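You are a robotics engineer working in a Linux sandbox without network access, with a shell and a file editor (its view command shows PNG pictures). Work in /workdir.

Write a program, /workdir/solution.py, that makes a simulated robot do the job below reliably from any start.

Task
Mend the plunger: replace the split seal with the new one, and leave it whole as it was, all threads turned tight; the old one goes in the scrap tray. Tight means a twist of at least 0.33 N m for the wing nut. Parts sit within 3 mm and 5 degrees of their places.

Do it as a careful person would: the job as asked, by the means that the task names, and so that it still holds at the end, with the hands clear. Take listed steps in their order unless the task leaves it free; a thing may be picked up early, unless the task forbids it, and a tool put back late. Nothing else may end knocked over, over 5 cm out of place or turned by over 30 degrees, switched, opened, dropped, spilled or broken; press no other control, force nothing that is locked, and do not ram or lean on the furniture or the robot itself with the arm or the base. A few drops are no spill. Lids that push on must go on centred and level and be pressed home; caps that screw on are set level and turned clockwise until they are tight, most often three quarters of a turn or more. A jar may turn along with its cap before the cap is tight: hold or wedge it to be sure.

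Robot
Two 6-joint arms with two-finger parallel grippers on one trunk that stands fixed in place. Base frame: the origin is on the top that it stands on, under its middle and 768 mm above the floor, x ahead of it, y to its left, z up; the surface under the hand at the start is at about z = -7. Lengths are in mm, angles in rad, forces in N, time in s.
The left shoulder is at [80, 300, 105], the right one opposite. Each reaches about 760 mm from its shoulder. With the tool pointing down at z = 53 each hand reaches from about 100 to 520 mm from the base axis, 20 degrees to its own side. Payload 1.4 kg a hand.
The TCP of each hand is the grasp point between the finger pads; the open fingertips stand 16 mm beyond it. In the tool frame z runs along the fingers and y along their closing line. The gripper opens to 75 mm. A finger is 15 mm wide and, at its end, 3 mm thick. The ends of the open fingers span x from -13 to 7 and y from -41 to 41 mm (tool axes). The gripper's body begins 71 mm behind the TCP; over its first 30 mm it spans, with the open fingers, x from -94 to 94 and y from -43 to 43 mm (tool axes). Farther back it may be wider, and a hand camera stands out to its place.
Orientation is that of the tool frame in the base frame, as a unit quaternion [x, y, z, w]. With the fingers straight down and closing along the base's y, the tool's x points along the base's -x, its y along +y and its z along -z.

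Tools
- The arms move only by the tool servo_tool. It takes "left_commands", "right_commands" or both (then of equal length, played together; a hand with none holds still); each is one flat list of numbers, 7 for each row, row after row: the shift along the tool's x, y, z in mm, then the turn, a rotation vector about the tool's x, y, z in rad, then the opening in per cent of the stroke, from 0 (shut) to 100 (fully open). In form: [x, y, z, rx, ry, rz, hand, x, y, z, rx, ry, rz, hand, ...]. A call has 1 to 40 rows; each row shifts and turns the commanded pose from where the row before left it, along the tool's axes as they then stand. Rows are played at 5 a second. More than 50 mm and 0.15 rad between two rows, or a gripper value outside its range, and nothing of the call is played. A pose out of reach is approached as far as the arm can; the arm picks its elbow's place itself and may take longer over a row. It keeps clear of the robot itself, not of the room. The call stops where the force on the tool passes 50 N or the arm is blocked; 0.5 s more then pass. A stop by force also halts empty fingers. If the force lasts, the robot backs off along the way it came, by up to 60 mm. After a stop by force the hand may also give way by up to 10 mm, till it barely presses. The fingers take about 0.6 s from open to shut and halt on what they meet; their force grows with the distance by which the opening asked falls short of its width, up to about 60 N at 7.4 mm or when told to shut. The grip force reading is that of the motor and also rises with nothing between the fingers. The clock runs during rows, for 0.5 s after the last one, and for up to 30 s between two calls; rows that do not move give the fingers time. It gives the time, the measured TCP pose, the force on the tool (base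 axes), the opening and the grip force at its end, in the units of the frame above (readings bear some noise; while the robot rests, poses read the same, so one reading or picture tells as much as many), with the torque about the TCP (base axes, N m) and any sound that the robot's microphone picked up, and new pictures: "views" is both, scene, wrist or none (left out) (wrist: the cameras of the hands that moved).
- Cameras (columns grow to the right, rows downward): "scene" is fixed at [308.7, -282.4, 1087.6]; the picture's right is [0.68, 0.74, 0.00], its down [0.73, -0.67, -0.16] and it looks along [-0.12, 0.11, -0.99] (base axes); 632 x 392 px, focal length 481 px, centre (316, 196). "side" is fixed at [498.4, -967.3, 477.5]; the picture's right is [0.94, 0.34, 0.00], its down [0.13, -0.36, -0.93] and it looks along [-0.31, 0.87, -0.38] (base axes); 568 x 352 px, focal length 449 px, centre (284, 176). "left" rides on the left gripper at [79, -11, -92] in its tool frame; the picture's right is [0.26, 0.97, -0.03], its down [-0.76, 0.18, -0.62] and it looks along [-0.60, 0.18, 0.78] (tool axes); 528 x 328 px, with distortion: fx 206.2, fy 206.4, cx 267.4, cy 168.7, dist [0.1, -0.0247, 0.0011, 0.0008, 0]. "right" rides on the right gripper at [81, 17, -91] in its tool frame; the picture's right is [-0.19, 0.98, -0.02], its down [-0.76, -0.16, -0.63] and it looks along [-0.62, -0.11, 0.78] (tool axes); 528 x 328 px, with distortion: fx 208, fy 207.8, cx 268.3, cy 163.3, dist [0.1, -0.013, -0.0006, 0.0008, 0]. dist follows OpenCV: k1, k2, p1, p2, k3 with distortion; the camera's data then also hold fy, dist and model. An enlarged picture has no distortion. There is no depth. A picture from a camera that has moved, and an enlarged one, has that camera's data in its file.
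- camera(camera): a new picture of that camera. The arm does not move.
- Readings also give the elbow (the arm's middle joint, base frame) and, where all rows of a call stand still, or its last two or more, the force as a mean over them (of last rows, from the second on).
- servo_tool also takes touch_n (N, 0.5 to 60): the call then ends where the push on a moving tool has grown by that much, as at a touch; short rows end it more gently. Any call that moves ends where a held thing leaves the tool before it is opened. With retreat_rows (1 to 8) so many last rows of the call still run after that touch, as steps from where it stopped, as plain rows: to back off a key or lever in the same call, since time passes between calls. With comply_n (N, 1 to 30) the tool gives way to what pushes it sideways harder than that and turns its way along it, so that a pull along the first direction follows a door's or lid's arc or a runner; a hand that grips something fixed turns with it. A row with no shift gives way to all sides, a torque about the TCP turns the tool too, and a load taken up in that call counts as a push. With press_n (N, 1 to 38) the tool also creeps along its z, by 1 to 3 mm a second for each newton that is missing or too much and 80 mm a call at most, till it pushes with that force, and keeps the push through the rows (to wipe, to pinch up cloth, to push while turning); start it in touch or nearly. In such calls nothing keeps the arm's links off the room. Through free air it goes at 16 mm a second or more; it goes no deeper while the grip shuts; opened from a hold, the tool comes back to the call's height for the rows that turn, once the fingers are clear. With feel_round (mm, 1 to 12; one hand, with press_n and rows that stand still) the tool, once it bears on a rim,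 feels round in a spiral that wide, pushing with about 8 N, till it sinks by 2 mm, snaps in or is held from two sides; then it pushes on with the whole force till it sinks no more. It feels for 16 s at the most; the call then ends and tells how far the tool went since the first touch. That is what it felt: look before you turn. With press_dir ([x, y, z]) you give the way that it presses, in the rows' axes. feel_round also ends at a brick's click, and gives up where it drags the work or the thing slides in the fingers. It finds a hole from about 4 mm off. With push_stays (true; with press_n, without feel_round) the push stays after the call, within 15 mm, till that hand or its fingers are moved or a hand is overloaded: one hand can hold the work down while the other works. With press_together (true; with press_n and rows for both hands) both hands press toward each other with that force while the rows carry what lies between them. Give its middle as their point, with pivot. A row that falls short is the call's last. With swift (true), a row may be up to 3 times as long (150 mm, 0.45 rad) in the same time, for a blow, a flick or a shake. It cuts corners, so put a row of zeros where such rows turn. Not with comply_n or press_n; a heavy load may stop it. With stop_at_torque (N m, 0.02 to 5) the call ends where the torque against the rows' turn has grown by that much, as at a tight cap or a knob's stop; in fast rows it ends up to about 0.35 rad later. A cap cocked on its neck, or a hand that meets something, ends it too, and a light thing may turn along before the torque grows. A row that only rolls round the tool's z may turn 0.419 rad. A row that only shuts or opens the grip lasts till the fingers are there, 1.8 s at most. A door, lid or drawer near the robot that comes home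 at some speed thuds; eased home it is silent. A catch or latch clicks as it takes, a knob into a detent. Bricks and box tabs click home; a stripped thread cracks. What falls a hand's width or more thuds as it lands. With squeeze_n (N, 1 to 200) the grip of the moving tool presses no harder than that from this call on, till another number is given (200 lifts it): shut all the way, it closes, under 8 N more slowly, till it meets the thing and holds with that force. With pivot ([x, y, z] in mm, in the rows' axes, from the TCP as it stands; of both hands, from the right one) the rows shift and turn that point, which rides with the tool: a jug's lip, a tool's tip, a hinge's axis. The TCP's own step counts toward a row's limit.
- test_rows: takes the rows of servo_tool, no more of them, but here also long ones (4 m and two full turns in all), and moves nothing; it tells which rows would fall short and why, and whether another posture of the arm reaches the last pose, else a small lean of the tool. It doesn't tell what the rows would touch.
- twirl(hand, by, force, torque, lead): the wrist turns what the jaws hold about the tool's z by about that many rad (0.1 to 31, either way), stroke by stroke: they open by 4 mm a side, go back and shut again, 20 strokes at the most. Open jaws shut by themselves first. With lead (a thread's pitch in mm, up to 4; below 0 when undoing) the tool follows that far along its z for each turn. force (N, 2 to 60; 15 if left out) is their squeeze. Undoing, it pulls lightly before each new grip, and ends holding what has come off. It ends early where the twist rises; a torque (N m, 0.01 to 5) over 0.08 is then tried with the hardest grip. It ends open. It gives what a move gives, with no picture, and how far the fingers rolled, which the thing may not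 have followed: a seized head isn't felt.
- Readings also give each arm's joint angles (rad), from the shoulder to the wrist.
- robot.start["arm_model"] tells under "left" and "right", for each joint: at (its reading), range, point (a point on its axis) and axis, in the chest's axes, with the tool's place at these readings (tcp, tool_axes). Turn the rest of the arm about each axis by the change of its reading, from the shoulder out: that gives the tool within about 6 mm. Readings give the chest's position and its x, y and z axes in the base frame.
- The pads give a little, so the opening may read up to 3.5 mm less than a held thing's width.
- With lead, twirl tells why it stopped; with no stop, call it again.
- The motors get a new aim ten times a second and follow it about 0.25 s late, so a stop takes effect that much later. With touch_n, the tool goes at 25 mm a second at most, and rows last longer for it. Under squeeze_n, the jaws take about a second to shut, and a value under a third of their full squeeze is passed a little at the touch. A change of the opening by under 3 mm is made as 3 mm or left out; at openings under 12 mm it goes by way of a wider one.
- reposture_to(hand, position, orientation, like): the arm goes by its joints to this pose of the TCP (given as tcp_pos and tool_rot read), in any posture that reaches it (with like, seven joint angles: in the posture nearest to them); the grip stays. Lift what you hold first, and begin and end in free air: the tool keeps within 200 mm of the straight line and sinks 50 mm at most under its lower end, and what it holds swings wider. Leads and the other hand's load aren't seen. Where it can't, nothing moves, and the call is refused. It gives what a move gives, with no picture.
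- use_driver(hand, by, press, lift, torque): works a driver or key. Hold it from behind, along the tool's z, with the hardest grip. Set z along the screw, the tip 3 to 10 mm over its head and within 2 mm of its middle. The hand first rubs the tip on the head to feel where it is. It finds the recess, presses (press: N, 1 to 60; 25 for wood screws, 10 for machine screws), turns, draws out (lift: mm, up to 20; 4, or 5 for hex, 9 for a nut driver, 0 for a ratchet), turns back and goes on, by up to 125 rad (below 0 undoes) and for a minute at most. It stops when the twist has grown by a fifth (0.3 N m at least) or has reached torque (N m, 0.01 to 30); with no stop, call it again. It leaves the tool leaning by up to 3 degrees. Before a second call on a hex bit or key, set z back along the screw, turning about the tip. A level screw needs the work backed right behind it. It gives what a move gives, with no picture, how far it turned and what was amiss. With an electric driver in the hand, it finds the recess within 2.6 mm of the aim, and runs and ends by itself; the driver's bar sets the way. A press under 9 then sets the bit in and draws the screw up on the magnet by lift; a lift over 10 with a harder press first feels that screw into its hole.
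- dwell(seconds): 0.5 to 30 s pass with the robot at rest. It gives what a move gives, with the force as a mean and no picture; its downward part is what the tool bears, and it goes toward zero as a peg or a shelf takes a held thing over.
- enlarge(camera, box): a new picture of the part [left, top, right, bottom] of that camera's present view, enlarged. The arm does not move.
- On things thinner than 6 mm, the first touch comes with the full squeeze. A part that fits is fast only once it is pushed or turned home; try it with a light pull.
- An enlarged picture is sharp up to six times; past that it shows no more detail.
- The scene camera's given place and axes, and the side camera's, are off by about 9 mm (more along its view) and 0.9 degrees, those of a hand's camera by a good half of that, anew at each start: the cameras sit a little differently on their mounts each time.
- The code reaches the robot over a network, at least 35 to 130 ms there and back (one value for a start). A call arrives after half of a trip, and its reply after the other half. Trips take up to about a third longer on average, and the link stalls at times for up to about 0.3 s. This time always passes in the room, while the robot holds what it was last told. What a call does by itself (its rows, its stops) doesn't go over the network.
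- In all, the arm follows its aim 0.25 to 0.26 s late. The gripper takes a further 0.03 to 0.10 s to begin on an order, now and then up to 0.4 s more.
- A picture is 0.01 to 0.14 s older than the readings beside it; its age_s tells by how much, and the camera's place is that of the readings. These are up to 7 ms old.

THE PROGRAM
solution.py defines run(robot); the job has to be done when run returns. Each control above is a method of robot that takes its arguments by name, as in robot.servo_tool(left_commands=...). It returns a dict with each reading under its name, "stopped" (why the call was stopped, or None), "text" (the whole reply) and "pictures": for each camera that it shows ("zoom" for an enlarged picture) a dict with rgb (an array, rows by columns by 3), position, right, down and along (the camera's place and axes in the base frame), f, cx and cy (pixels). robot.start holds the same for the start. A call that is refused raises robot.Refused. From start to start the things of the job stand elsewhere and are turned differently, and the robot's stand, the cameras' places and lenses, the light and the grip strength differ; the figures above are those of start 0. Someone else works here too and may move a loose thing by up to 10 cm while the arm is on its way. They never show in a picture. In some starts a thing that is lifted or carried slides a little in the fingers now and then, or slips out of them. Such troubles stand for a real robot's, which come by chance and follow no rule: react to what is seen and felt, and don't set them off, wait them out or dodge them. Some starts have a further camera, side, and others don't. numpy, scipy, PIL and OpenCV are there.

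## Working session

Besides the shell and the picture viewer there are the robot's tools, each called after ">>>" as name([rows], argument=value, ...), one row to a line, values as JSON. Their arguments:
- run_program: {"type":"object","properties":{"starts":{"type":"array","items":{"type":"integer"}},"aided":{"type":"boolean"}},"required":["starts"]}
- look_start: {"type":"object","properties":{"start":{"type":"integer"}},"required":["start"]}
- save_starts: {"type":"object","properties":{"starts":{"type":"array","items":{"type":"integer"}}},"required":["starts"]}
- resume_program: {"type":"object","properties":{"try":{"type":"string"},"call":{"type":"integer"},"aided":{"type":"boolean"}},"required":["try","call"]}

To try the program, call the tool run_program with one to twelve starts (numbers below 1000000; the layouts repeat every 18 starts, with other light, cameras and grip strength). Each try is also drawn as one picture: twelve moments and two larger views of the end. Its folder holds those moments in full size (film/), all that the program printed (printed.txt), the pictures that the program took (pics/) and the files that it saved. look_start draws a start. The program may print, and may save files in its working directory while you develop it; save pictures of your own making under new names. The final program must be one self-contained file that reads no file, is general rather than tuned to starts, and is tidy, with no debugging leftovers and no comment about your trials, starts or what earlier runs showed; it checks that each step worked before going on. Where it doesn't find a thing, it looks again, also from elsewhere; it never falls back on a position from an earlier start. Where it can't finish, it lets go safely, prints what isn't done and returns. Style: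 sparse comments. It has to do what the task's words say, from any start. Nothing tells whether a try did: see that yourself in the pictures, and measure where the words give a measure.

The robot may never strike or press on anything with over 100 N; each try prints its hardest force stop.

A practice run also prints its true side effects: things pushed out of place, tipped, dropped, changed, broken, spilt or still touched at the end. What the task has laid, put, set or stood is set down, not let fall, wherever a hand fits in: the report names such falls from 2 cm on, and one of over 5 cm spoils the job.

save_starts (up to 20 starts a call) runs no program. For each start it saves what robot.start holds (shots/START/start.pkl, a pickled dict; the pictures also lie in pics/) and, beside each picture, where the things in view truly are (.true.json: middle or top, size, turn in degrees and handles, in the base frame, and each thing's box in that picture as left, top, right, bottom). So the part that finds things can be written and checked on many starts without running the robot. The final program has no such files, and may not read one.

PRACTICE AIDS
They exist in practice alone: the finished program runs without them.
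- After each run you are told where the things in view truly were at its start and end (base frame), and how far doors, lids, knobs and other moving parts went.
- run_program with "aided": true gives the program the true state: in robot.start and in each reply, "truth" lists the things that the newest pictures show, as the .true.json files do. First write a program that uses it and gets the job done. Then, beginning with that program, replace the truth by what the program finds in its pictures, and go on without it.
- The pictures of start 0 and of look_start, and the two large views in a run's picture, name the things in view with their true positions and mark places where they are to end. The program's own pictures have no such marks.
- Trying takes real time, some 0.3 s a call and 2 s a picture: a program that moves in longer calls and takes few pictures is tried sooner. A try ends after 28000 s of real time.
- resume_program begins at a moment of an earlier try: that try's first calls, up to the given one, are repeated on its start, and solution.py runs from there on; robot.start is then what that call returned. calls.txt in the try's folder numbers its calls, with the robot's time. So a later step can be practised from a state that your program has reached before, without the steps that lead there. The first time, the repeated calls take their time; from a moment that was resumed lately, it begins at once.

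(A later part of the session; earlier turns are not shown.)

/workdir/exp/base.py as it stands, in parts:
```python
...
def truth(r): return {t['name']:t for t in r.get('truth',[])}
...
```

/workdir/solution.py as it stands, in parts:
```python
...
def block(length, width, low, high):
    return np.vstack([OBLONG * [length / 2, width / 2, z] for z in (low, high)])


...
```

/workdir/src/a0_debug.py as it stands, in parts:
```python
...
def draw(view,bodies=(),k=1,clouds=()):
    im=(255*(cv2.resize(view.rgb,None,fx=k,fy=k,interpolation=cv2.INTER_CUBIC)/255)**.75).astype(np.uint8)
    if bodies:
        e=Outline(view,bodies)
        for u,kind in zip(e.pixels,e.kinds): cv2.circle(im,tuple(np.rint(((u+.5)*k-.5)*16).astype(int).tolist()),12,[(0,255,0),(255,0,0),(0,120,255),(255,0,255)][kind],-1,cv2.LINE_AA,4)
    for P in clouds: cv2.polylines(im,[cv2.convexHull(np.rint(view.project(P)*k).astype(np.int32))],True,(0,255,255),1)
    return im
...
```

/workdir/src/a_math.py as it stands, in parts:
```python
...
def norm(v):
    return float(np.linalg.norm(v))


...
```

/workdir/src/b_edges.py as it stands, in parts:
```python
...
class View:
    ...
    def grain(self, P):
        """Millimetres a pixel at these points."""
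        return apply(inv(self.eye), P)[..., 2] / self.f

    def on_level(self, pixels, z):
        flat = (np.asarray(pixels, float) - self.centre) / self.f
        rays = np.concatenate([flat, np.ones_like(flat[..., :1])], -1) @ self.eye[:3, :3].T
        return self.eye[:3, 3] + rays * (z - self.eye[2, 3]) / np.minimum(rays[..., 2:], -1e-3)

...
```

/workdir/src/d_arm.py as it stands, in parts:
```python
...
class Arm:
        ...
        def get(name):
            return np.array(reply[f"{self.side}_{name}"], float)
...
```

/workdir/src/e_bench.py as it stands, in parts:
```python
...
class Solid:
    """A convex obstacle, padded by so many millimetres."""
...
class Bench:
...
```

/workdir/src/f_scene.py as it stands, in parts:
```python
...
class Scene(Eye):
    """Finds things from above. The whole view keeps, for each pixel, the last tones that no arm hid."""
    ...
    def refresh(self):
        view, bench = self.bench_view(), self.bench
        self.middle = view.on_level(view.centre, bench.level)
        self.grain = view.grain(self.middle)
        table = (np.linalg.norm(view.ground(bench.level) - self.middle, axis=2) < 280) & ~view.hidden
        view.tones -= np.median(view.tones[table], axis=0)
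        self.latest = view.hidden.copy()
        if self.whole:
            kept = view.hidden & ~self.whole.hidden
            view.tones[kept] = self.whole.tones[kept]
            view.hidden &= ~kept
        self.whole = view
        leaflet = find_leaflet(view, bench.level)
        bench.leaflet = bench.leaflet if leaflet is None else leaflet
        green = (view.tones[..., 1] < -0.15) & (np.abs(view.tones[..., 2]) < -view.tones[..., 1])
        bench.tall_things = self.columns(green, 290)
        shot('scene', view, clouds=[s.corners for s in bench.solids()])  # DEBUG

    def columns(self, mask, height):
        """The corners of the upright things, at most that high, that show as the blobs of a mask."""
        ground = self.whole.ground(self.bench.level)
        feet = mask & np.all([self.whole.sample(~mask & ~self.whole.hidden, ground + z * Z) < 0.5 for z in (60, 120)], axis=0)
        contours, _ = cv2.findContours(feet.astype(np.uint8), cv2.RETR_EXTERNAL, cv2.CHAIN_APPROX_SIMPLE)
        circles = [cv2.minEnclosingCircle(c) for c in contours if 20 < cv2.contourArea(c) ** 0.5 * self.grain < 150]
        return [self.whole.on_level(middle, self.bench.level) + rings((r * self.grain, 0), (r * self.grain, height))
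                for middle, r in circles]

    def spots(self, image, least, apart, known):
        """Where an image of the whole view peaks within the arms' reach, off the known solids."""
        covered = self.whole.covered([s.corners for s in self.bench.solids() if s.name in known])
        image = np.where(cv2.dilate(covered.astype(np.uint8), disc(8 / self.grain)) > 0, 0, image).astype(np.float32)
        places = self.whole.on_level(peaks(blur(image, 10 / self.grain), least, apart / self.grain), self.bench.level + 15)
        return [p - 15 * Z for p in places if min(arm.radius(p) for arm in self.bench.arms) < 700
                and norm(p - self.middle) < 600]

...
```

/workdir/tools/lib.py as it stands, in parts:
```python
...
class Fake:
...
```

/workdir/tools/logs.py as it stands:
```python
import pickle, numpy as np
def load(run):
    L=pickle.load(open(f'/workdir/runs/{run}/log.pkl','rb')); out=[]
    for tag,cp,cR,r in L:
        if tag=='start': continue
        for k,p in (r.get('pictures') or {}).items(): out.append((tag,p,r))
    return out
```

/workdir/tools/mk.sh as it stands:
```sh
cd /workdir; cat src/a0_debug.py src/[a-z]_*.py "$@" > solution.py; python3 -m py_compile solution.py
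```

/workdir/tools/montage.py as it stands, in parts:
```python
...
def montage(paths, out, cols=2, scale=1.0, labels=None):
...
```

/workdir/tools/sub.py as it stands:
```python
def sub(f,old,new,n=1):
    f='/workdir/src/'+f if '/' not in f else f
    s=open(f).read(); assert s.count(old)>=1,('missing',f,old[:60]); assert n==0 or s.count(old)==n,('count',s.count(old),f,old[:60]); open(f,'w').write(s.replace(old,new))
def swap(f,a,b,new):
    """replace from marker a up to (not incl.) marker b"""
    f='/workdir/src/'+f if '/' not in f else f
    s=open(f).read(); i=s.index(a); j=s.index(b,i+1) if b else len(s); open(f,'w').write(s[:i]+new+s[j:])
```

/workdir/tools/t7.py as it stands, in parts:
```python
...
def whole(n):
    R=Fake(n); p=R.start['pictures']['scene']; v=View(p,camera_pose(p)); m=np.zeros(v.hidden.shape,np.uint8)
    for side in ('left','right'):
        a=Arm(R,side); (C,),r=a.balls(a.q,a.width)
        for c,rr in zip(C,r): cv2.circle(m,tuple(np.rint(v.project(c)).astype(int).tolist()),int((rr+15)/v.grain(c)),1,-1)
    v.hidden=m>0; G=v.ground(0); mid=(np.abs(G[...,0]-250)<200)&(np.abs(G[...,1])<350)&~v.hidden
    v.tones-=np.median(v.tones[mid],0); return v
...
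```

```bash
cd /workdir && sed -n 1,330p src/i_job.py
```

```text
# ---------------------------------------------------------------- the job

ROLLS = np.arange(-105, 106, 15) * DEG
HALF_STROKE = 90 * DEG
SQUEEZE = 40.0
TIGHT = 0.6
TIPPED = 28 * DEG


class Job:
    def __init__(self, robot):
        self.robot, self.bench = robot, Bench(robot)
        self.planner, self.scene = Planner(self.bench), Scene(robot, self.bench)
        self.arm = self.camera = None
        self.wish = self.grip_width = 0.0

    # ------------------------------------------------------------ finding things

    def survey(self):
        """Find the plunger, the tray and the new seal from above, moving the arms out of the view as needed."""
        bench, scene = self.bench, self.scene
        for attempt in range(7):
            if bench.tray is None:
                scene.find_tray()
            if bench.W is None:
                scene.find_plunger()
            if bench.W is not None and bench.new.place == LOST:
                scene.find_new_seal()
            if attempt and bench.tray is not None and bench.new.place != LOST:
                break
            middle = scene.middle if bench.W is None else bench.W[:3, 3]
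            unseen = scene.whole.ground(bench.level)[::4, ::4][(scene.whole.hidden if attempt < 4 else scene.latest)[::4, ::4]]
            unseen = unseen[np.linalg.norm(unseen - middle, axis=1) < 260 + 40 * attempt]
            arms = sorted(bench.arms, key=lambda arm: arm.radius(middle))[::-1 if attempt % 3 == 2 else 1]
            if len(unseen) and any(self.planner.stand_aside(arm, unseen, scene.eye, 20) for arm in arms[:attempt + 1]):
                scene.refresh()
        if bench.W is None or bench.tray is None:
            raise Trouble("the plunger or the scrap tray is nowhere to be seen")

    def calibrate(self):
        bench, planner = self.bench, self.planner
        self.arm = arm = bench.arm = min(bench.arms, key=lambda arm: arm.radius(bench.W[:3, 3]))
        self.camera, arm.opening = HandCamera(self.robot, bench), STROKE
        self.make_room(bench.W[:3, 3])
        inward = unit((arm.foot - bench.W[:3, 3]) * [1, 1, 0])
        for wish in (0, 75, -75, 0, 40, -40, 90, -90):
            before, known = bench.W, len(self.camera.looks)
            back = 0 if known else np.clip(arm.radius(bench.W[:3, 3]) - 170, 0, 40)
            tips = bench.W[:3, 3] + back * inward + (121 * bench.size[2] + 7 if known else HIGH) * Z
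            options = [(arm.upright(tips, roll), 15 * abs(roll / DEG - wish)) for roll in ROLLS]
            planner.travel(arm, planner.choose(arm, options, skip=["plunger"]), ["plunger"] if known else [])
            if self.camera.study():
                self.scene.align(bench.W @ inv(before))
            if len(self.camera.looks) == 4:
                return
        raise Trouble("the hand camera cannot make the plunger out")

    def make_room(self, place):
        for arm in self.bench.arms:
            if arm is not self.arm:
                self.planner.stand_aside(arm, place[None], pose(place + 1000 * Z), 150)

    def uncover(self, near, reach):
        places = near + rings((reach / 4, 0), (reach / 1.6, 0), (reach, 0))
        for arm in sorted(self.bench.arms, key=lambda arm: arm is self.arm):
            self.planner.stand_aside(arm, places, self.scene.eye, 30)

    def seek(self, part):
        """Look for a lost part on the post, from above, and with the hand's camera from round about."""
        arm, bench = self.arm, self.bench
        if part.place != LOST:
            return
        last = bench.W if part.T is None else part.T
        near = np.r_[last[:2, 3], bench.level]
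        if last[2, 3] > bench.level + 50 and norm(near - bench.W[:3, 3]) < 200:
            part.put(POST, pose(STUD_TOP * bench.size * Z))
            self.over_post(self.wish)
            if self.camera.inspect(part)[1]:
                return
            part.put(LOST, last)
        for reach in (150, 380):
            self.uncover(near, reach)
            if self.scene.search(part, near, reach):
                return
        for place in near + rings((110, 0), count=5) @ rot(self.wish * Z):
            options = [(arm.upright(place + height * Z, roll), height) for roll in ROLLS[::2] for height in (110, HIGH)]
            with contextlib.suppress(Trouble):
                self.planner.travel(arm, self.planner.choose(arm, options, worst=1500))
                if self.camera.search(part, place, 130):
                    return
        raise Trouble(f"the {part.name} is nowhere to be seen")

    # ------------------------------------------------------------ taking things

    def grasp(self, part, T, roll):
        """The tool's pose for a part that stands at T."""
        return self.arm.upright(T[:3, 3] + part.grip * self.bench.size * Z, roll)

    def wing_roll(self, near):
        """The roll nearest to this one that puts the pads beside the nut's wings."""
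        T = self.bench.pose(self.bench.nut)
        return near + wrap(heading(T) - self.arm.chain.bearing(T[:3, 3]) - near, np.pi)

    def spans(self, part):
        return -6 < self.arm.width - part.width * self.bench.size[0] < 2.5

    def close_on(self, part, squeeze=SQUEEZE, anyhow=False):
        self.arm.jaws(0, squeeze_n=squeeze)
        self.grip_width = self.arm.width
        if not (self.arm.width > 5 if anyhow else self.spans(part)):
            raise Trouble(f"the fingers missed the {part.name}")

    def let_go(self, part):
        self.arm.jaws(min(max(part.width, 44) * self.bench.size[0] + 14, STROKE))

    def rise(self, by, step=6.0):
        return self.arm.move(nudge(self.arm.goal, by * Z), step)

    def lag(self):
        return (self.arm.T - self.arm.goal)[2, 3]

    def still_holds(self, part):
        if self.arm.width < self.grip_width - 2.5:
            raise Trouble(f"the {part.name} has slipped")

    def confirm(self, part):
        self.still_holds(part)
        if not self.camera.check_grip(part):
            raise Trouble(f"the {part.name} is not in the fingers as it should be")

    def sits_right(self, part):
        """Whether the held part is upright in the hand, and taken where it should be."""
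        limit = {self.bench.nut: 7, self.bench.old: 32}.get(part, 13) * DEG
        return self.spans(part) and slope(pose(R=DOWN) @ part.T) < limit

    def over_post(self, wish):
        """Bring the empty hand to just above the plunger."""
        arm, bench = self.arm, self.bench
        tips = bench.W[:3, 3] + (bench.crown() + 8) * Z
        near = norm((apply(arm.T, TIP * Z) - tips)[:2]) < 12
        if near:
            self.rise(max(tips[2] - apply(arm.goal, TIP * Z)[2], 0))
        arm.opening = STROKE
        options = [(arm.upright(tips, roll), 3 * abs(roll - wish) / DEG) for roll in ROLLS]
        self.planner.travel(arm, self.planner.choose(arm, options, (-45, 0, 15), ["plunger"]), ["plunger"] * near)

    def visit(self, part, wish):
        """Look at a part on the post from just above. Returns the plunger's pose as seen from there."""
        self.over_post(wish)
        return self.look_at(part)

    def look_at(self, part):
        W, there = self.camera.inspect(part)
        if not there:
            part.put(LOST, self.bench.pose(part))
            raise Trouble(f"the {part.name} is not on the plunger")
        return W

    def take(self, part):
        """Get a part into the hand, from wherever it is."""
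        self.seek(part)
        if part.place == LYING:
            self.pick_up(part)
        elif part.place == POST and part is self.bench.nut:
            self.unscrew()
        elif part.place == POST:
            self.grip_on_post(part, self.visit(part, self.wish))
            if part is self.bench.follower:
                self.rise(22, 0.3)  # slowly, as it sits tight in the seal
            self.lift_off(part)

    def take_upright(self, part):
        for _ in range(5):
            self.take(part)
            if self.sits_right(part):
                return
            self.park(part)
        raise Trouble(f"the {part.name} cannot be stood up")

    def grip_on_post(self, part, W):
        arm = self.arm
        arm.jaws(min(part.width * self.bench.size[0] + (16 if part.shape is SEAL else 9) + 30 * slope(part.T), STROKE))
        arm.settle(self.grasp(part, W @ part.T, arm.roll(arm.goal)))
        self.close_on(part)
        part.put(HELD, inv(arm.T) @ W @ part.T)

    def lift_off(self, part):
        bench = self.bench
        clear = bench.level + STUD_TOP * bench.size[2] + 4
        for _ in range(3):
            self.still_holds(part)
            self.rise(min(clear + 8 - bench.floor(part, bench.pose(part)), 45 + self.lag()), 3)
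            self.confirm(part)
            if bench.floor(part, bench.pose(part)) > clear:
                return
        self.rise(self.lag())
        part.put(POST, inv(bench.W) @ bench.pose(part))
        raise Trouble(f"the {part.name} does not come off")

    def grasps(self, part):
        """Tool poses that take a lying part, with costs. A hand that leans along a tipped part can stand it up."""
        arm, bench, T = self.arm, self.bench, part.T
        tipped = slope(T) > TIPPED
        turns = np.arange(0, 360, 12) * DEG + np.arctan2(-T[2, 0], T[2, 1])
        if part is bench.nut:
            turns = np.array([0, 180] if tipped and abs(T[2, 0]) < 0.6 else [90, 270]) * DEG
        point = apply(T, (part.widest * bench.size if tipped else part.grip * bench.size + TIP - PAD) * Z)
        floor, options = bench.floor(part, T), []
        for line in (T[:3, :3] @ rot(turn * Z) @ X for turn in turns):
            down = unit(line * line[2] - Z)
            for lean in np.arange(-48, 49, 4 if tipped else 12) * DEG:
                tool = pose(point, rot(lean * line) @ np.c_[np.cross(line, down), line, down]) @ pose(-PAD)
                tool = nudge(tool, max(floor + 1 - lowest(tool, arm.opening)[0], 0) * Z)
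                if abs(line[2]) < (0.8 if part is bench.nut else 0.15) and lowest(arm.eased(tool), arm.opening)[1] > floor + 7:
                    options.append((tool, (15 * slope(pose(R=DOWN) @ inv(tool) @ T) + abs(arm.roll(tool) - self.wish)) / DEG))
        return options

    def lookout(self, part, roll):
        top = self.bench.hull(part, part.T)[:, 2].max()
        return self.arm.eased(self.arm.upright(np.r_[self.bench.middle(part, part.T)[:2], top + 20], roll))

    def pick_up(self, part):
        arm, bench = self.arm, self.bench
        self.make_room(part.T[:3, 3])
        for look in range(5):
            tipped = slope(part.T) > TIPPED
            arm.opening = min((np.ptp(part.hull[:, 0]) if tipped else part.width + 4) * bench.size[0] + 14, STROKE)
            options = [(T, cost + 3 * bool(look) * abs(arm.roll(T) - arm.roll(arm.T)) / DEG) for T, cost in self.grasps(part)]
            T = self.planner.choose(arm, options, (0, 30), [part.name])
            lookout = self.lookout(part, arm.roll(T))
            way = gap(arm.T, lookout)
            if look and norm(way[:3]) < 15 and norm(way[3:]) < 20 * DEG:
                break
            self.planner.travel(arm, lookout)
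            self.camera.sight(part)
        else:
            raise Trouble(f"the {part.name} does not lie still")
        arm.move(nudge(T, (lookout[2, 3] - T[2, 3] - 12) * Z))
        arm.settle(T)
        self.close_on(part, anyhow=tipped)
        part.put(HELD, inv(arm.T) @ part.T)
        self.rise(25)
        if tipped:
            arm.move(lookout)
        self.confirm(part)

    # ------------------------------------------------------------ putting things down

    def holding_poses(self, part, place, lean=np.pi):
        """Tool poses that hold a part at a place, as upright as that much lean makes it, with a cost for the roll."""
        hanging = self.arm.upright(place) @ part.T
        turn = swing(hanging[:3, 2], Z)
        R = rot(unit(turn) * min(norm(turn), lean)) @ hanging[:3, :3]
        return [(self.bench.resting(part, place, rot(Z * roll) @ R) @ inv(part.T), abs(roll) / DEG) for roll in ROLLS]

    def best_lean(self, part):
        """The most that the hand can lean over the bench without leaving the held part in the balance."""
        tilt = slope(pose(R=DOWN) @ part.T)
        for lean in np.arange(60, -1, -3) * DEG:
            T, _ = self.holding_poses(part, self.arm.foot + 300 * X, lean)[0]
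            if lowest(T, self.arm.width + 12)[1] > 7 and not 45 * DEG < tilt - lean < 85 * DEG:
                break
        return lean

    def lower(self, part, T):
        """Go down to about T, till what is held bears on something."""
        arm = self.arm
        stop = arm.move(nudge(T, 7 * Z), 6)
        if not stop:
            arm.settle(nudge(T, 7 * Z), 2)
        for depth in (3, 7, 11, 15, 20, 26):
            before = arm.T[2, 3]
            stop = stop or arm.move(nudge(T, -depth * Z), 2.5)
            self.still_holds(part)
            if stop:
                raise Trouble(f"the hand was stopped ({stop})")
            if before - arm.T[2, 3] < 1 and self.lag() > 4:
                self.rise(self.lag() + 1)
                return
        raise Trouble("nothing is there to set it on")

    def release(self, part, T):
        """Set the held part down at about T and look at it. Returns the view."""
        arm, bench = self.arm, self.bench
        self.lower(part, arm.eased(T))
        T = bench.pose(part)
        place = np.r_[bench.middle(part, T)[:2], bench.floor(part, T)]
        part.put(LYING, T)
        lookout = self.lookout(part, arm.roll(arm.goal))
        arm.jaws(min(arm.width + 12, STROKE))
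        if slope(T) < 50 * DEG:
            part.T = bench.resting(part, place, levelled(T))
        self.rise(lookout[2, 3] - arm.goal[2, 3])
        arm.move(lookout)
        return self.camera.sight(part)

    def park(self, part):
        """Set the held part down on a bare piece of the bench."""
        arm, bench, planner = self.arm, self.bench, self.planner
        places = np.array([arm.foot + [r * np.cos(a), r * np.sin(a), bench.level]
                           for r in range(190, 421, 20) for a in np.arange(-100, 101, 4) * DEG])
        room = np.min([self.scene.room(places)] + [solid.distance(places + 8 * Z) for solid in bench.solids()], axis=0)
        costs = (0.3 * np.maximum(95 - room, 0) ** 2 + 0.5 * np.linalg.norm(places - bench.W[:3, 3], axis=1)
                 + np.abs(np.linalg.norm(places - arm.foot, axis=1) - 270))
        lean = self.best_lean(part)
        options = [(T, cost + costs[k]) for k in np.argsort(costs)[:36:3] if room[k] > 35
                   for T, cost in self.holding_poses(part, places[k], lean)[1::3]]
        T = planner.choose(arm, options, (0, 30))
        say('park lean', lean / DEG, 'room', room[np.argsort(costs)[:36:3]])  # DEBUG
        planner.travel(arm, nudge(T, 25 * Z))
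        self.release(part, T)

    def over_tray(self, part, height, skip):
        arm, bench = self.arm, self.bench
        long_side = bench.tray[:3, np.argmax(bench.tray_size)]
        options = [(T, cost + 150 * (1 - abs(T[:3, 1] @ long_side)) + 5 * len(skip) * norm(gap(arm.T, arm.eased(T))[3:]) / DEG)
                   for T, cost in self.holding_poses(part, bench.tray[:3, 3] + 3 * Z, 8 * DEG)]
        T = self.planner.choose(arm, options, (0, 55), ["tray"])
        self.planner.travel(arm, nudge(T, height * Z), skip)
        return T

    def scrap(self, part):
        bench = self.bench
        for _ in range(4):
            place = bench.tray[:3, 3]
            self.make_room(place)
            self.over_tray(part, 70, [])
            if not self.camera.sight_tray():
```

```bash
cd /workdir && sed -n 330,620p src/i_job.py
```

```text
            if not self.camera.sight_tray():
                self.uncover(place, 170)
                self.scene.refresh()
                self.scene.find_tray()
            elif norm(bench.tray[:3, 3] - place) < 25:
                break
        else:
            raise Trouble("the scrap tray is not where it was")
        view = self.release(part, self.over_tray(part, 48, ["tray"]))
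        around = np.r_[bench.middle(part, part.T)[:2], bench.floor(part, part.T)] + rings((35, 0), count=36) * bench.size
        around = around[in_sight(around, view.eye, [bench.body(part, part.T), *view.screens])]
        say('in tray', len(around), np.percentile(view.sample(view.tones[..., 1], around[None]), [10, 50]))  # DEBUG
        if slope(part.T) > 15 * DEG or np.median(view.sample(view.tones[..., 1], around[None])) < 0.17:
            raise Trouble(f"the {part.name} does not lie in the tray")

    # ------------------------------------------------------------ the post and its thread

    def centre_over_stud(self, part, wish):
        """Hold a part level just above the stud. Returns the plunger's pose as seen from there."""
        arm, bench = self.arm, self.bench
        top = (STUD_TOP * bench.size + (3 if part is bench.nut else 7)) * Z
        options = [(T, 3 * abs(wrap(arm.roll(T) - wish)) / DEG) for T, _ in self.holding_poses(part, apply(bench.W, top))]
        T = self.planner.choose(arm, options, (part.seat * bench.size[2] - top[2], 5), ["plunger"])
        self.planner.travel(arm, nudge(T, 7 * Z))
        for _ in range(4):
            self.still_holds(part)
            W, there = self.camera.inspect(part)
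            if not (there and self.sits_right(part)):
                raise Trouble(f"the {part.name} is not in the fingers as it should be")
            now = bench.pose(part)
            wanted = pose(apply(W, top), levelled(now)[:3, :3])
            miss = gap(now, wanted)
            arm.settle(wanted @ inv(part.T), 0.5)
            if norm(miss[:2]) < 2.5 and norm(miss[3:]) < 4 * DEG:
                self.still_holds(part)
                return W
        raise Trouble(f"the {part.name} cannot be centred")

    def wipe_seal_off(self, push):
        """Draw the follower up the stud while pushing it sideways, so that the seal under it is peeled off."""
        arm, bench, follower = self.arm, self.bench, self.bench.follower
        cone = apply(self.centre_over_stud(follower, self.wish), 85 * bench.size * Z)
        self.rise(cone[2] - bench.pose(follower)[2, 3], 3)
        self.still_holds(follower)
        centred, side = nudge(arm.goal, self.lag() * Z), push * unit(arm.goal[:3, 1] * [1, 1, 0])
        bench.old.put(POST, pose(85 * bench.size * Z))
        arm.move(nudge(about(cone, 8 * DEG * unit(np.cross(side, Z))) @ centred, side), 3)
        self.rise(18 * bench.size[2], 0.5)
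        arm.move(nudge(centred, 18 * bench.size * Z), 3)
        self.lift_off(follower)

    def push_home(self, part, W):
        """Push the held part down the post till it stops on its seat."""
        arm, bench = self.arm, self.bench
        seat = (W @ bench.seat(part))[2, 3]
        stop = self.rise(seat - bench.pose(part)[2, 3] - 3, 3)
        while not stop and self.lag() < 42:
            self.still_holds(part)
            before = arm.T[2, 3]
            stop = self.rise(-6, 3)
            above = bench.pose(part)[2, 3] - seat
            if above < -2 or (above < 1 and before - arm.T[2, 3] < 0.8):
                break
        say('pushed', bench.pose(part)[2, 3] - seat, self.lag(), arm.force)  # DEBUG
        part.put(POST, nudge(bench.seat(part), max(bench.pose(part)[2, 3] - seat, 0) * Z))
        self.rise(self.lag() - 2)
        self.let_go(part)

    def twist(self, roll, lift=0.0, rate=0.13, **options):
        """Roll the hand about the stud. With the nut in its grip it follows the thread, pulling by lift."""
        arm, bench, nut = self.arm, self.bench, self.bench.nut
        first, before = arm.roll(arm.goal), arm.roll(arm.T)
        lead = PITCH * bench.size[2] / (2 * np.pi) * (arm.opening == 0)
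        axis = bench.W @ pose(nut.T[2, 3] * Z)
        rolls = np.linspace(first, roll, int(abs(roll - first) / rate) + 2)[1:]
        stop = arm.follow([arm.eased(self.grasp(nut, nudge(axis, (lift + lead * (r - before)) * Z), r)) for r in rolls],
                          **options)
        if lead:
            turned = arm.roll(arm.T) - before
            nut.T = nudge(nut.T, [0, 0, lead * turned, 0, 0, turned])
        return stop

    def grip_nut(self, start, squeeze):
        """With the open hand about the nut, go back to near a stroke's start and take the nut by its hub."""
        arm, bench, nut = self.arm, self.bench, self.bench.nut
        near = start - np.sign(start) * 78 * DEG
        self.twist(self.wing_roll(near))
        W = self.look_at(nut)
        if abs(self.wing_roll(near) - arm.roll(arm.goal)) > 20 * DEG:
            self.twist(self.wing_roll(near))
            W = bench.W
        arm.settle(self.grasp(nut, W @ pose(nut.T[2, 3] * Z), self.wing_roll(near)), 1)
        self.close_on(nut, squeeze)

    def comes_off(self, pull):
        """Pull lightly on the gripped nut. True, with the nut raised, if no thread holds it."""
        arm, nut = self.arm, self.bench.nut
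        before, goal = arm.T[2, 3], nudge(arm.goal, self.lag() * Z)
        arm.move(nudge(goal, pull * Z), 5)
        say('pull', pull, arm.T[2, 3] - before)  # DEBUG
        if arm.T[2, 3] - before > 2 + pull / 12:
            nut.T = nudge(nut.T, (arm.T[2, 3] - before) * Z)
            return True
        arm.move(goal)
        return False

    def unscrew(self):
        arm, bench, nut = self.arm, self.bench, self.bench.nut
        self.visit(nut, self.wish)
        first = nut.T[2, 3]
        for stroke in range(28):
            self.grip_nut(-HALF_STROKE, 60 if stroke < 2 else SQUEEZE)
            idle = max((stroke - 2) * PITCH * bench.size[2] / 2 - (nut.T[2, 3] - first), 0)
            self.twist(HALF_STROKE, 1.5)
            if (nut.T[2, 3] > (STUD_TOP - 8) * bench.size[2] or idle > 1) and self.comes_off(min(8 + 6 * idle, 25)):
                nut.put(HELD, inv(arm.T) @ bench.pose(nut))
                self.lift_off(nut)
                return
            self.let_go(nut)
        raise Trouble("the wing nut does not come off")

    def start_thread(self):
        arm, bench, nut = self.arm, self.bench, self.bench.nut
        W = self.centre_over_stud(nut, 105 * DEG - abs(self.wish) / 2)
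        self.rise(-11, 2)
        self.still_holds(nut)
        depth = apply(W, STUD_TOP * bench.size * Z)[2] - bench.pose(nut)[2, 3]
        say('nut entered', depth, self.lag())  # DEBUG
        if depth < 0.8:
            raise Trouble("the wing nut does not go onto the stud")
        goal, foot = nudge(arm.goal, (self.lag() - 4) * Z), bench.pose(nut)[:3, 3]
        turns = np.linspace(0, -HALF_STROKE - arm.roll(goal), 30)[1:]
        arm.follow([arm.eased(about(foot, a * Z) @ goal) for a in turns], stop_at_torque=0.3)
        nut.put(POST, inv(W) @ bench.pose(nut))
        self.rise(self.lag() - 1)
        self.let_go(nut)

    def run_down(self):
        """Screw the nut down stroke by stroke. True once it is tight."""
        arm, bench, nut = self.arm, self.bench, self.bench.nut
        running, heights = [0.0], []
        while len(heights) < 7 or heights[-1] < heights[-7] - 1.2:
            self.grip_nut(HALF_STROKE, 60)
            heights.append(gap(bench.seat(nut), nut.T)[2])
            stop = self.twist(-HALF_STROKE, -1.5, 0.13 if heights[-1] > 1.6 else 0.04, stop_at_torque=0.3)
            tight = stop and self.tighten(np.median(running))
            if not stop:
                running.append(arm.torque[2])
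            self.let_go(nut)
            if tight:
                return True
        return False

    def tighten(self, running):
        """Turn on in small steps. True once the nut bears the tightening torque beyond the running one."""
        arm = self.arm
        while arm.roll(arm.goal) > -HALF_STROKE - 12 * DEG:
            self.twist(arm.roll(arm.goal) - (1.2 if arm.torque[2] - running > 0.25 else 2.5) * DEG, -1)
            if arm.torque[2] - running > TIGHT:
                self.twist(arm.roll(arm.T) - 0.5 * DEG)
                return True
        self.twist(arm.roll(arm.T) - 0.5 * DEG)
        return False

    # ------------------------------------------------------------ the steps

    def set_aside(self, part):
        self.take(part)
        pushes = [-40, 34, -27, 20]
        while part is self.bench.follower and self.camera.seal_clings():
            if not pushes:
                raise Trouble("the split seal does not come off the follower")
            self.wipe_seal_off(pushes.pop())
        self.park(part)

    def discard(self, part):
        self.take_upright(part)
        self.scrap(part)

    def fit_on(self, part):
        for _ in range(4):
            self.seek(part)
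            if part.place == POST:
                W = self.visit(part, self.arm.roll(self.arm.goal))
                short = gap(self.bench.seat(part), part.T)[2]
                if short < 1.3 and slope(part.T) < 4 * DEG:
                    return
                if short < 9 and slope(part.T) < 7 * DEG:
                    self.grip_on_post(part, W)
                    self.push_home(part, W)
                    continue
            self.take_upright(part)
            self.push_home(part, self.centre_over_stud(part, self.wish))
        raise Trouble(f"the {part.name} is not on its seat")

    def screw_on(self, nut):
        bench = self.bench
        self.seek(nut)
        if nut.place == POST:
            self.visit(nut, self.wish)
        if nut.place != POST or nut.T[2, 3] > (STUD_TOP - 1.2) * bench.size[2] or slope(nut.T) > 7 * DEG:
            self.take_upright(nut)
            self.start_thread()
        tight = self.run_down()
        self.visit(nut, self.wish)
        if gap(bench.seat(nut), nut.T)[2] > 2:
            self.unscrew()
            raise Trouble("the wing nut does not go down to its seat")
        if not tight:
            raise Trouble("the wing nut does not get tight")

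    def withdraw(self):
        bench = self.bench
        self.planner.stand_aside(self.arm, bench.W[None, :3, 3], nudge(bench.W, 1000 * Z), 90)

    def recover(self):
        """After a step has gone wrong: find out what is still in the hand, and get the hand clear."""
        arm, bench = self.arm, self.bench
        if len(bench.at(HELD)) > 1:
            bench.old.put(POST, bench.seat(bench.old))
        arm.move(arm.T, 5)
        width = np.inf
        while bench.at(HELD) and arm.width < width - 0.3:
            width = arm.width
            arm.jaws(0)
        tips = apply(arm.T, TIP * Z)
        at_post = norm((tips - bench.W[:3, 3])[:2]) < 45
        top = bench.level + (STUD_TOP * bench.size[2] if at_post else 30)
        for part in bench.at(HELD):
            if arm.width < 1.5 or (arm.width < self.grip_width - 2.5 and tips[2] < top + 2):
                part.put(LOST, bench.pose(part))
        self.grip_width = arm.width
        if not bench.at(HELD) and not arm.opening:
            arm.jaws(min(arm.width + 14, STROKE))
        self.rise(max(top + 32 - tips[2], 0), 4)
        for part in bench.at(HELD):
            if not self.camera.check_grip(part):
                self.park(part)

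    def attempt(self, step, *parts):
        """Do a step, trying again with the hand turned otherwise. Returns the last trouble if no try works."""
        last = None
        for wish in (0, 0, 45, -45, 20, 90, -90, -20):
            self.wish = wish * DEG
            try:
                if last and self.arm:
                    self.recover()
                step(*parts)
                return None
            except (Trouble, self.robot.Refused) as trouble:
                say('TROUBLE', trouble)  # DEBUG
                last = trouble
        return last

    def give_up(self):
        """Set down what is in the hand, and withdraw."""
        self.recover()
        for part in self.bench.at(HELD):
            self.park(part)
        self.withdraw()


def run(robot):
    robot = Spy(robot)  # DEBUG
    job = Job(robot)
    bench = job.bench
    steps = [("find the plunger and the scrap tray", job.survey),
             ("measure the plunger", job.calibrate),
             ("find the new seal", job.seek, bench.new),
             ("take the wing nut off", job.set_aside, bench.nut),
             ("take the follower off", job.set_aside, bench.follower),
             ("put the split seal in the scrap tray", job.discard, bench.old),
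             ("fit the new seal", job.fit_on, bench.new),
             ("put the follower back", job.fit_on, bench.follower),
             ("screw the wing nut tight", job.screw_on, bench.nut),
             ("withdraw the hand", job.withdraw)]
    for k, (name, *step) in enumerate(steps):
        say('STEP', name)  # DEBUG
        trouble = job.attempt(*step)
        if trouble:
            if job.arm:
                job.attempt(job.give_up)
            print(f"Gave up, because {trouble}. Not done: {', '.join(left[0] for left in steps[k:])}.")
            return
    print("The plunger is mended.")
```

```bash
cd /workdir && cat /tmp/t.py; cat tools/lib.py; cat tools/sub.py; cat tools/lg.sh; cat tools/t7.py; ls runs | tail -20
```

```text
exec(open('/workdir/tools/t7.py').read().split("if __name__")[0])
for n in list(range(36))+[47,65,83]:
    v=whole(n); s=Scene.__new__(Scene); s.whole=v; s.bench=Bench(Fake(n)); s.grain=v.grain(v.on_level(v.centre,0))
    green = (v.tones[..., 1] < -0.15) & (np.abs(v.tones[..., 2]) < -v.tones[..., 1])
    t=truth(n).get('pump barrel')
    C=s.columns(green,290)
    if t or C: print(n,t and (t['centre'],t['size']),[(c.mean(0)[:2].round(),round(np.ptp(c[:,0])/2)) for c in C])
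import sys,glob,time,pickle; sys.path[:0]=['/workdir/tools','/workdir/exp']
from logs import load; from montage import montage; from truths import truth,start
for _f in sorted(glob.glob('/workdir/src/*.py')): exec(compile(open(_f).read(),_f,'exec'))
np.set_printoptions(precision=2, suppress=True, linewidth=200)
def kept(run):
    out=[]
    with open(f'/workdir/runs/{run}/keep.pkl','rb') as f:
        try:
            while 1: out.append(pickle.load(f))
        except EOFError: return out
class Fake:
    def __init__(s,n): s.start=start(n)

def unview(d):
    rgb=cv2.imdecode(d['jpg'],1); S=[STAND,NUT,SEAL,FOLLOWER,FINGERS[1],FINGERS[-1]]
    v=View(dict(f=d['f'],cx=d['centre'][0]+.5,cy=d['centre'][1]+.5,rgb=rgb),d['eye'],[Body(S[k],T) for k,T in d['screens']])
    v.hidden=np.unpackbits(d['hidden'])[:v.hidden.size].reshape(v.hidden.shape)>0
    return v
def sub(f,old,new,n=1):
    f='/workdir/src/'+f if '/' not in f else f
    s=open(f).read(); assert s.count(old)>=1,('missing',f,old[:60]); assert n==0 or s.count(old)==n,('count',s.count(old),f,old[:60]); open(f,'w').write(s.replace(old,new))
def swap(f,a,b,new):
    """replace from marker a up to (not incl.) marker b"""
    f='/workdir/src/'+f if '/' not in f else f
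    s=open(f).read(); i=s.index(a); j=s.index(b,i+1) if b else len(s); open(f,'w').write(s[:i]+new+s[j:])
# usage: lg.sh rundir from to  (compact log between call numbers)
awk -v a=$2 -v b=$3 '/^   #/{n=substr($1,2)+0} n>=a&&n<=b' /workdir/runs/$1/log.txt | sed -E "s/ t=[0-9]+ / /; s/<[a-z_<>]+ n=[0-9]+//; s/ \| [-0-9. ]+\] F/] F/; s/ T=\[ *[^ ]+ +[^ ]+ +([^] ]+) *\]/ Tz=\1/; s/\{'name.*'yaw': ([-0-9.]+).*'foot_top_z': (\[[^]]*\]).*/ yaw \1 \2/; s/([0-9]\.[0-9]{2})[0-9]+/\1/g; s/ +/ /g" | cut -c1-${4:-170}
exec(open('/workdir/tools/lib.py').read())
say=lambda *a: print(*a,end=' ')
def whole(n):
    R=Fake(n); p=R.start['pictures']['scene']; v=View(p,camera_pose(p)); m=np.zeros(v.hidden.shape,np.uint8)
    for side in ('left','right'):
        a=Arm(R,side); (C,),r=a.balls(a.q,a.width)
        for c,rr in zip(C,r): cv2.circle(m,tuple(np.rint(v.project(c)).astype(int).tolist()),int((rr+15)/v.grain(c)),1,-1)
    v.hidden=m>0; G=v.ground(0); mid=(np.abs(G[...,0]-250)<200)&(np.abs(G[...,1])<350)&~v.hidden
    v.tones-=np.median(v.tones[mid],0); return v
if __name__=='__main__':
  ims=[]
  for n in range(36):
    v=whole(n); t=time.time(); print(n,end=' '); L=find_leaflet(v,-4); print(round(time.time()-t,1))
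    v.rgb=v.rgb.copy(); v.rgb[v.hidden]//=2; ims.append(cv2.resize(draw(v,clouds=[] if L is None else [L]),None,fx=.5,fy=.5,interpolation=cv2.INTER_AREA))
  montage(ims,'view/m.png',6)
018_start13
018_start15
018_start17
018_start3
018_start4
018_start6
018_start7
018_start8
018_start9
019_start0
019_start1
019_start13
019_start15
019_start17
019_start2
019_start5
019_start6
019_start7
020_start13
021_start13
```

```bash
cd /workdir && cat > /tmp/e.py <<'EOF'
exec(open('/workdir/tools/sub.py').read())
swap('f_scene.py','    def columns(self','    def spots(self','''    def columns(self, mask, width, height):
        """The corners of the upright things, at most that large, that show as the blobs of a mask."""
        contours, _ = cv2.findContours(mask.astype(np.uint8), cv2.RETR_EXTERNAL, cv2.CHAIN_APPROX_NONE)
        blobs = [self.whole.on_level(c[:, 0], self.bench.level) for c in contours if cv2.contourArea(c) ** 0.5 * self.grain > 25]
        nearest = [blob[np.linalg.norm(blob - self.eye[:3, 3], axis=1).argmin()] for blob in blobs]
        feet = [blob[np.linalg.norm(blob - end, axis=1) < width][::4] for blob, end in zip(blobs, nearest)]
        return [np.vstack([foot, foot + height * Z]) for foot in feet]

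''')
sub('f_scene.py','self.columns(green, 290)','self.columns(green, 120, 290)')
EOF
python3 /tmp/e.py
cat > /tmp/t.py <<'EOF'
exec(open('/workdir/tools/t7.py').read().split("if __name__")[0])
ims=[]
for n in list(range(36))+[47,65,83]:
    v=whole(n); s=Scene.__new__(Scene); s.whole=v; s.eye=v.eye; s.bench=Bench(Fake(n)); s.grain=v.grain(v.on_level(v.centre,0))
    green = (v.tones[..., 1] < -0.15) & (np.abs(v.tones[..., 2]) < -v.tones[..., 1])
    t=truth(n).get('pump barrel')
    C=s.columns(green,120,290)
    if t or C:
        print(n,t and (t['centre'],t['size']),[(c.mean(0)[:2].round(),round(np.ptp(c[:,0])/2),len(Solid('',c).planes)) for c in C])
        im=draw(v,clouds=[c[c[:,2]<100] for c in C]); cv2.putText(im,str(n),(5,40),0,1.3,(255,255,0),3)
        ims.append(cv2.resize(im,None,fx=.5,fy=.5,interpolation=cv2.INTER_AREA))
montage(ims[:24],'view/m.png',6)
EOF
python3 /tmp/t.py
```

```text
1 None [(array([ 869., -297.]), 59, 19)]
2 ([509.0, -465.0, 140.0], [183.0, 124.0, 288.0]) [(array([ 534., -458.]), 57, 12)]
3 None [(array([1096., -405.]), 29, 14), (array([ 934., -295.]), 55, 18)]
4 ([569.0, -591.0, 113.0], [153.0, 103.0, 240.0]) [(array([ 609., -633.]), 48, 9)]
5 None [(array([ 921., -181.]), 29, 10)]
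6 ([625.0, -525.0, 121.0], [161.0, 108.0, 253.0]) [(array([319., 771.]), 107, 14)]
8 ([485.0, -124.0, 110.0], [151.0, 102.0, 237.0]) [(array([ 466., -108.]), 59, 18)]
9 ([653.0, -501.0, 122.0], [156.0, 105.0, 245.0]) [(array([ 690., -499.]), 60, 15), (array([ 49., 732.]), 61, 12)]
10 None [(array([ 834., -182.]), 45, 10)]
11 None [(array([1189.,  113.]), 43, 8)]
12 None [(array([-303.,  324.]), 49, 17), (array([ 408., -871.]), 75, 11)]
13 ([206.0, -398.0, 125.0], [160.0, 108.0, 251.0]) []
14 ([464.0, -580.0, 118.0], [157.0, 106.0, 246.0]) [(array([ 469., -556.]), 59, 20), (array([189., 734.]), 111, 9)]
15 ([244.0, -425.0, 120.0], [164.0, 111.0, 258.0]) []
16 ([690.0, -442.0, 140.0], [182.0, 123.0, 286.0]) []
17 None [(array([-75., 581.]), 49, 8), (array([-146.,  577.]), 29, 10), (array([-630.,  455.]), 16, 8), (array([ 941., -267.]), 61, 13), (array([-624.,  372.]), 56, 10), (array([-181.,  439.]), 73, 8), (array([-522.,   97.]), 17, 9)]
18 None [(array([ 933., -229.]), 58, 19)]
19 None [(array([ 885., -311.]), 60, 17)]
20 ([509.0, -465.0, 140.0], [183.0, 124.0, 288.0]) [(array([ 551., -476.]), 58, 12)]
21 None [(array([ 977., -469.]), 16, 12)]
22 ([569.0, -591.0, 113.0], [153.0, 103.0, 240.0]) [(array([ 577., -568.]), 56, 21), (array([ 99., 601.]), 63, 7)]
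23 None [(array([-146.,  545.]), 31, 6)]
24 ([625.0, -525.0, 121.0], [161.0, 108.0, 253.0]) [(array([618., 738.]), 58, 9), (array([ 738., -613.]), 53, 14)]
25 ([570.0, -699.0, 120.0], [163.0, 110.0, 256.0]) [(array([ 570., -674.]), 60, 21), (array([426., 541.]), 58, 13)]
26 ([485.0, -124.0, 110.0], [151.0, 102.0, 237.0]) [(array([509., -99.]), 62, 19), (array([ 183., 1028.]), 79, 8)]
27 ([653.0, -501.0, 122.0], [156.0, 105.0, 245.0]) [(array([ 693., -493.]), 60, 10), (array([ 30., 733.]), 61, 9)]
29 None [(array([-118., -213.]), 56, 17)]
30 None [(array([-290.,  328.]), 58, 17), (array([ 135., -909.]), 52, 10)]
31 ([206.0, -398.0, 125.0], [160.0, 108.0, 251.0]) []
32 ([464.0, -580.0, 118.0], [157.0, 106.0, 246.0]) [(array([ 494., -559.]), 56, 15)]
33 ([244.0, -425.0, 120.0], [164.0, 111.0, 258.0]) [(array([1032.,  655.]), 87, 8)]
34 ([690.0, -442.0, 140.0], [182.0, 123.0, 286.0]) [(array([ 707., -448.]), 59, 20), (array([ 23., 901.]), 102, 9)]
35 None [(array([1194., -304.]), 48, 15), (array([1222., -377.]), 25, 9), (array([ 955., -264.]), 60, 18), (array([-250.,  379.]), 58, 12), (array([-629.,  311.]), 47, 11)]
47 ([-134.0, -190.0, 123.0], [159.0, 107.0, 249.0]) [(array([1329.,  225.]), 33, 14), (array([1140.,   74.]), 6, 8), (array([1201.,   38.]), 60, 14), (array([-339., -247.]), 22, 12), (array([-105., -182.]), 57, 18), (array([-303., -299.]), 43, 17)]
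65 None [(array([-286., -236.]), 27, 11), (array([-225., -300.]), 38, 13), (array([-101., -188.]), 57, 19), (array([1160.,   70.]), 58, 8)]
83 None [(array([1134.,  351.]), 5, 10), (array([1168.,  277.]), 59, 10), (array([-112., -208.]), 59, 21)]
```

View /workdir/view/m.png

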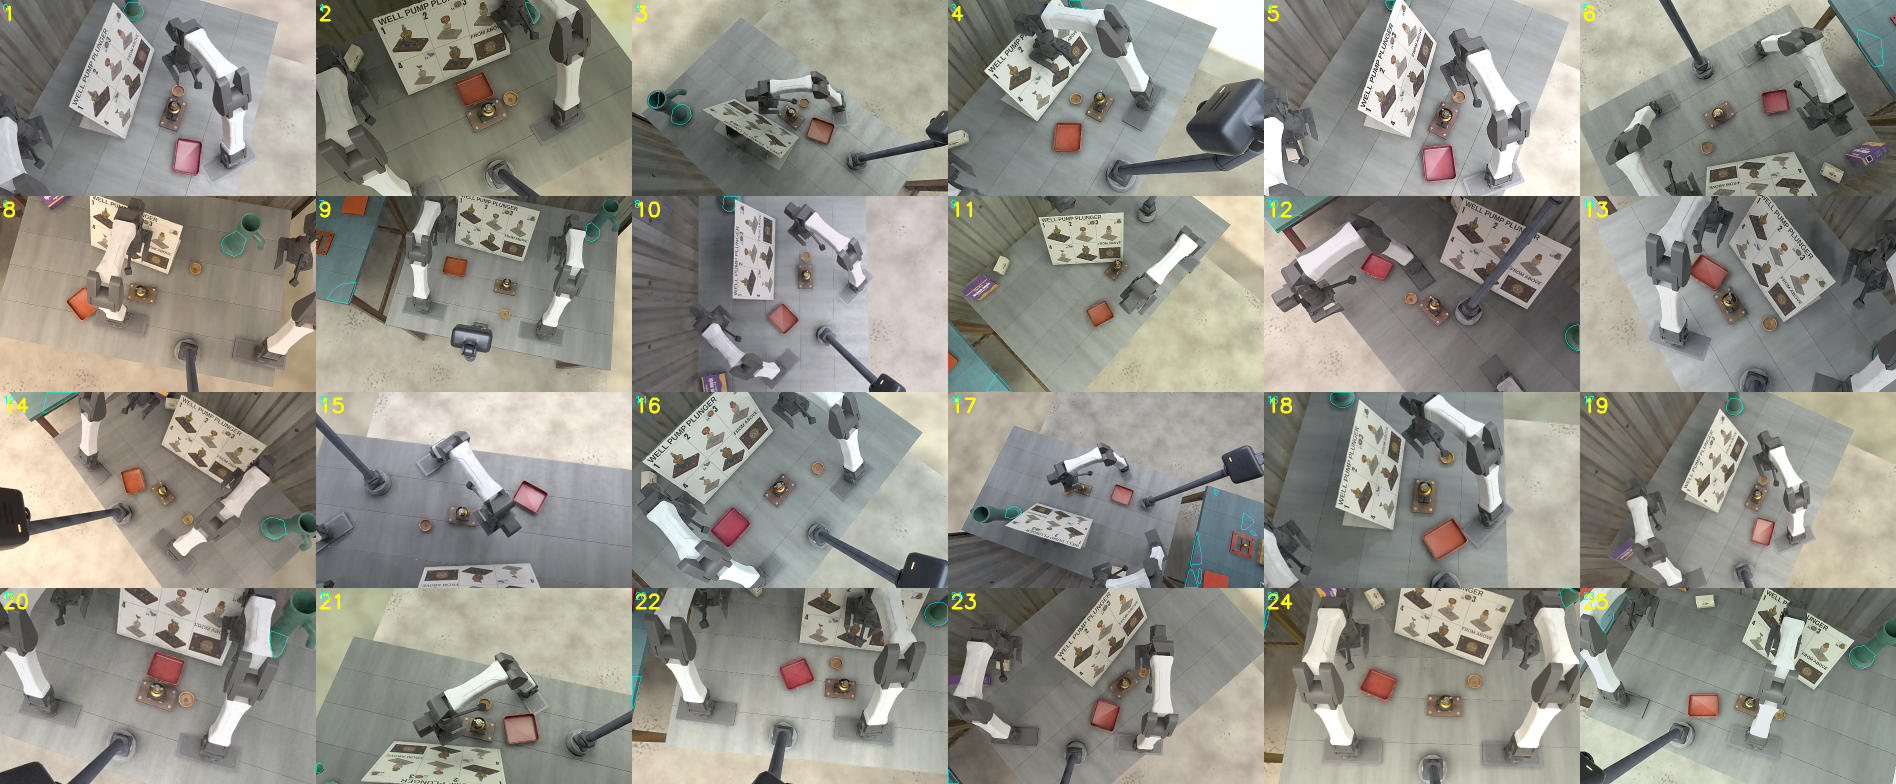

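```bash
cd /workdir && cat > /tmp/e.py <<'EOF'
exec(open('/workdir/tools/sub.py').read())
sub('f_scene.py','return [np.vstack([foot, foot + height * Z]) for foot in feet]','return [np.vstack(foot + block(2, 2, 0, height)[:, None]) for foot in feet]')
EOF
python3 /tmp/e.py; python3 /tmp/t.py | head -8; sh tools/mk.sh; python3 -m pyflakes solution.py 2>&1 | head
```

```text
1 None [(array([ 869., -297.]), 60, 23)]
2 ([509.0, -465.0, 140.0], [183.0, 124.0, 288.0]) [(array([ 534., -458.]), 58, 16)]
3 None [(array([1096., -405.]), 30, 18), (array([ 934., -295.]), 56, 22)]
4 ([569.0, -591.0, 113.0], [153.0, 103.0, 240.0]) [(array([ 609., -633.]), 49, 13)]
5 None [(array([ 921., -181.]), 30, 14)]
6 ([625.0, -525.0, 121.0], [161.0, 108.0, 253.0]) [(array([319., 771.]), 108, 18)]
8 ([485.0, -124.0, 110.0], [151.0, 102.0, 237.0]) [(array([ 466., -108.]), 60, 22)]
9 ([653.0, -501.0, 122.0], [156.0, 105.0, 245.0]) [(array([ 690., -499.]), 61, 19), (array([ 49., 732.]), 62, 16)]
python3.13: No module named pyflakes
```

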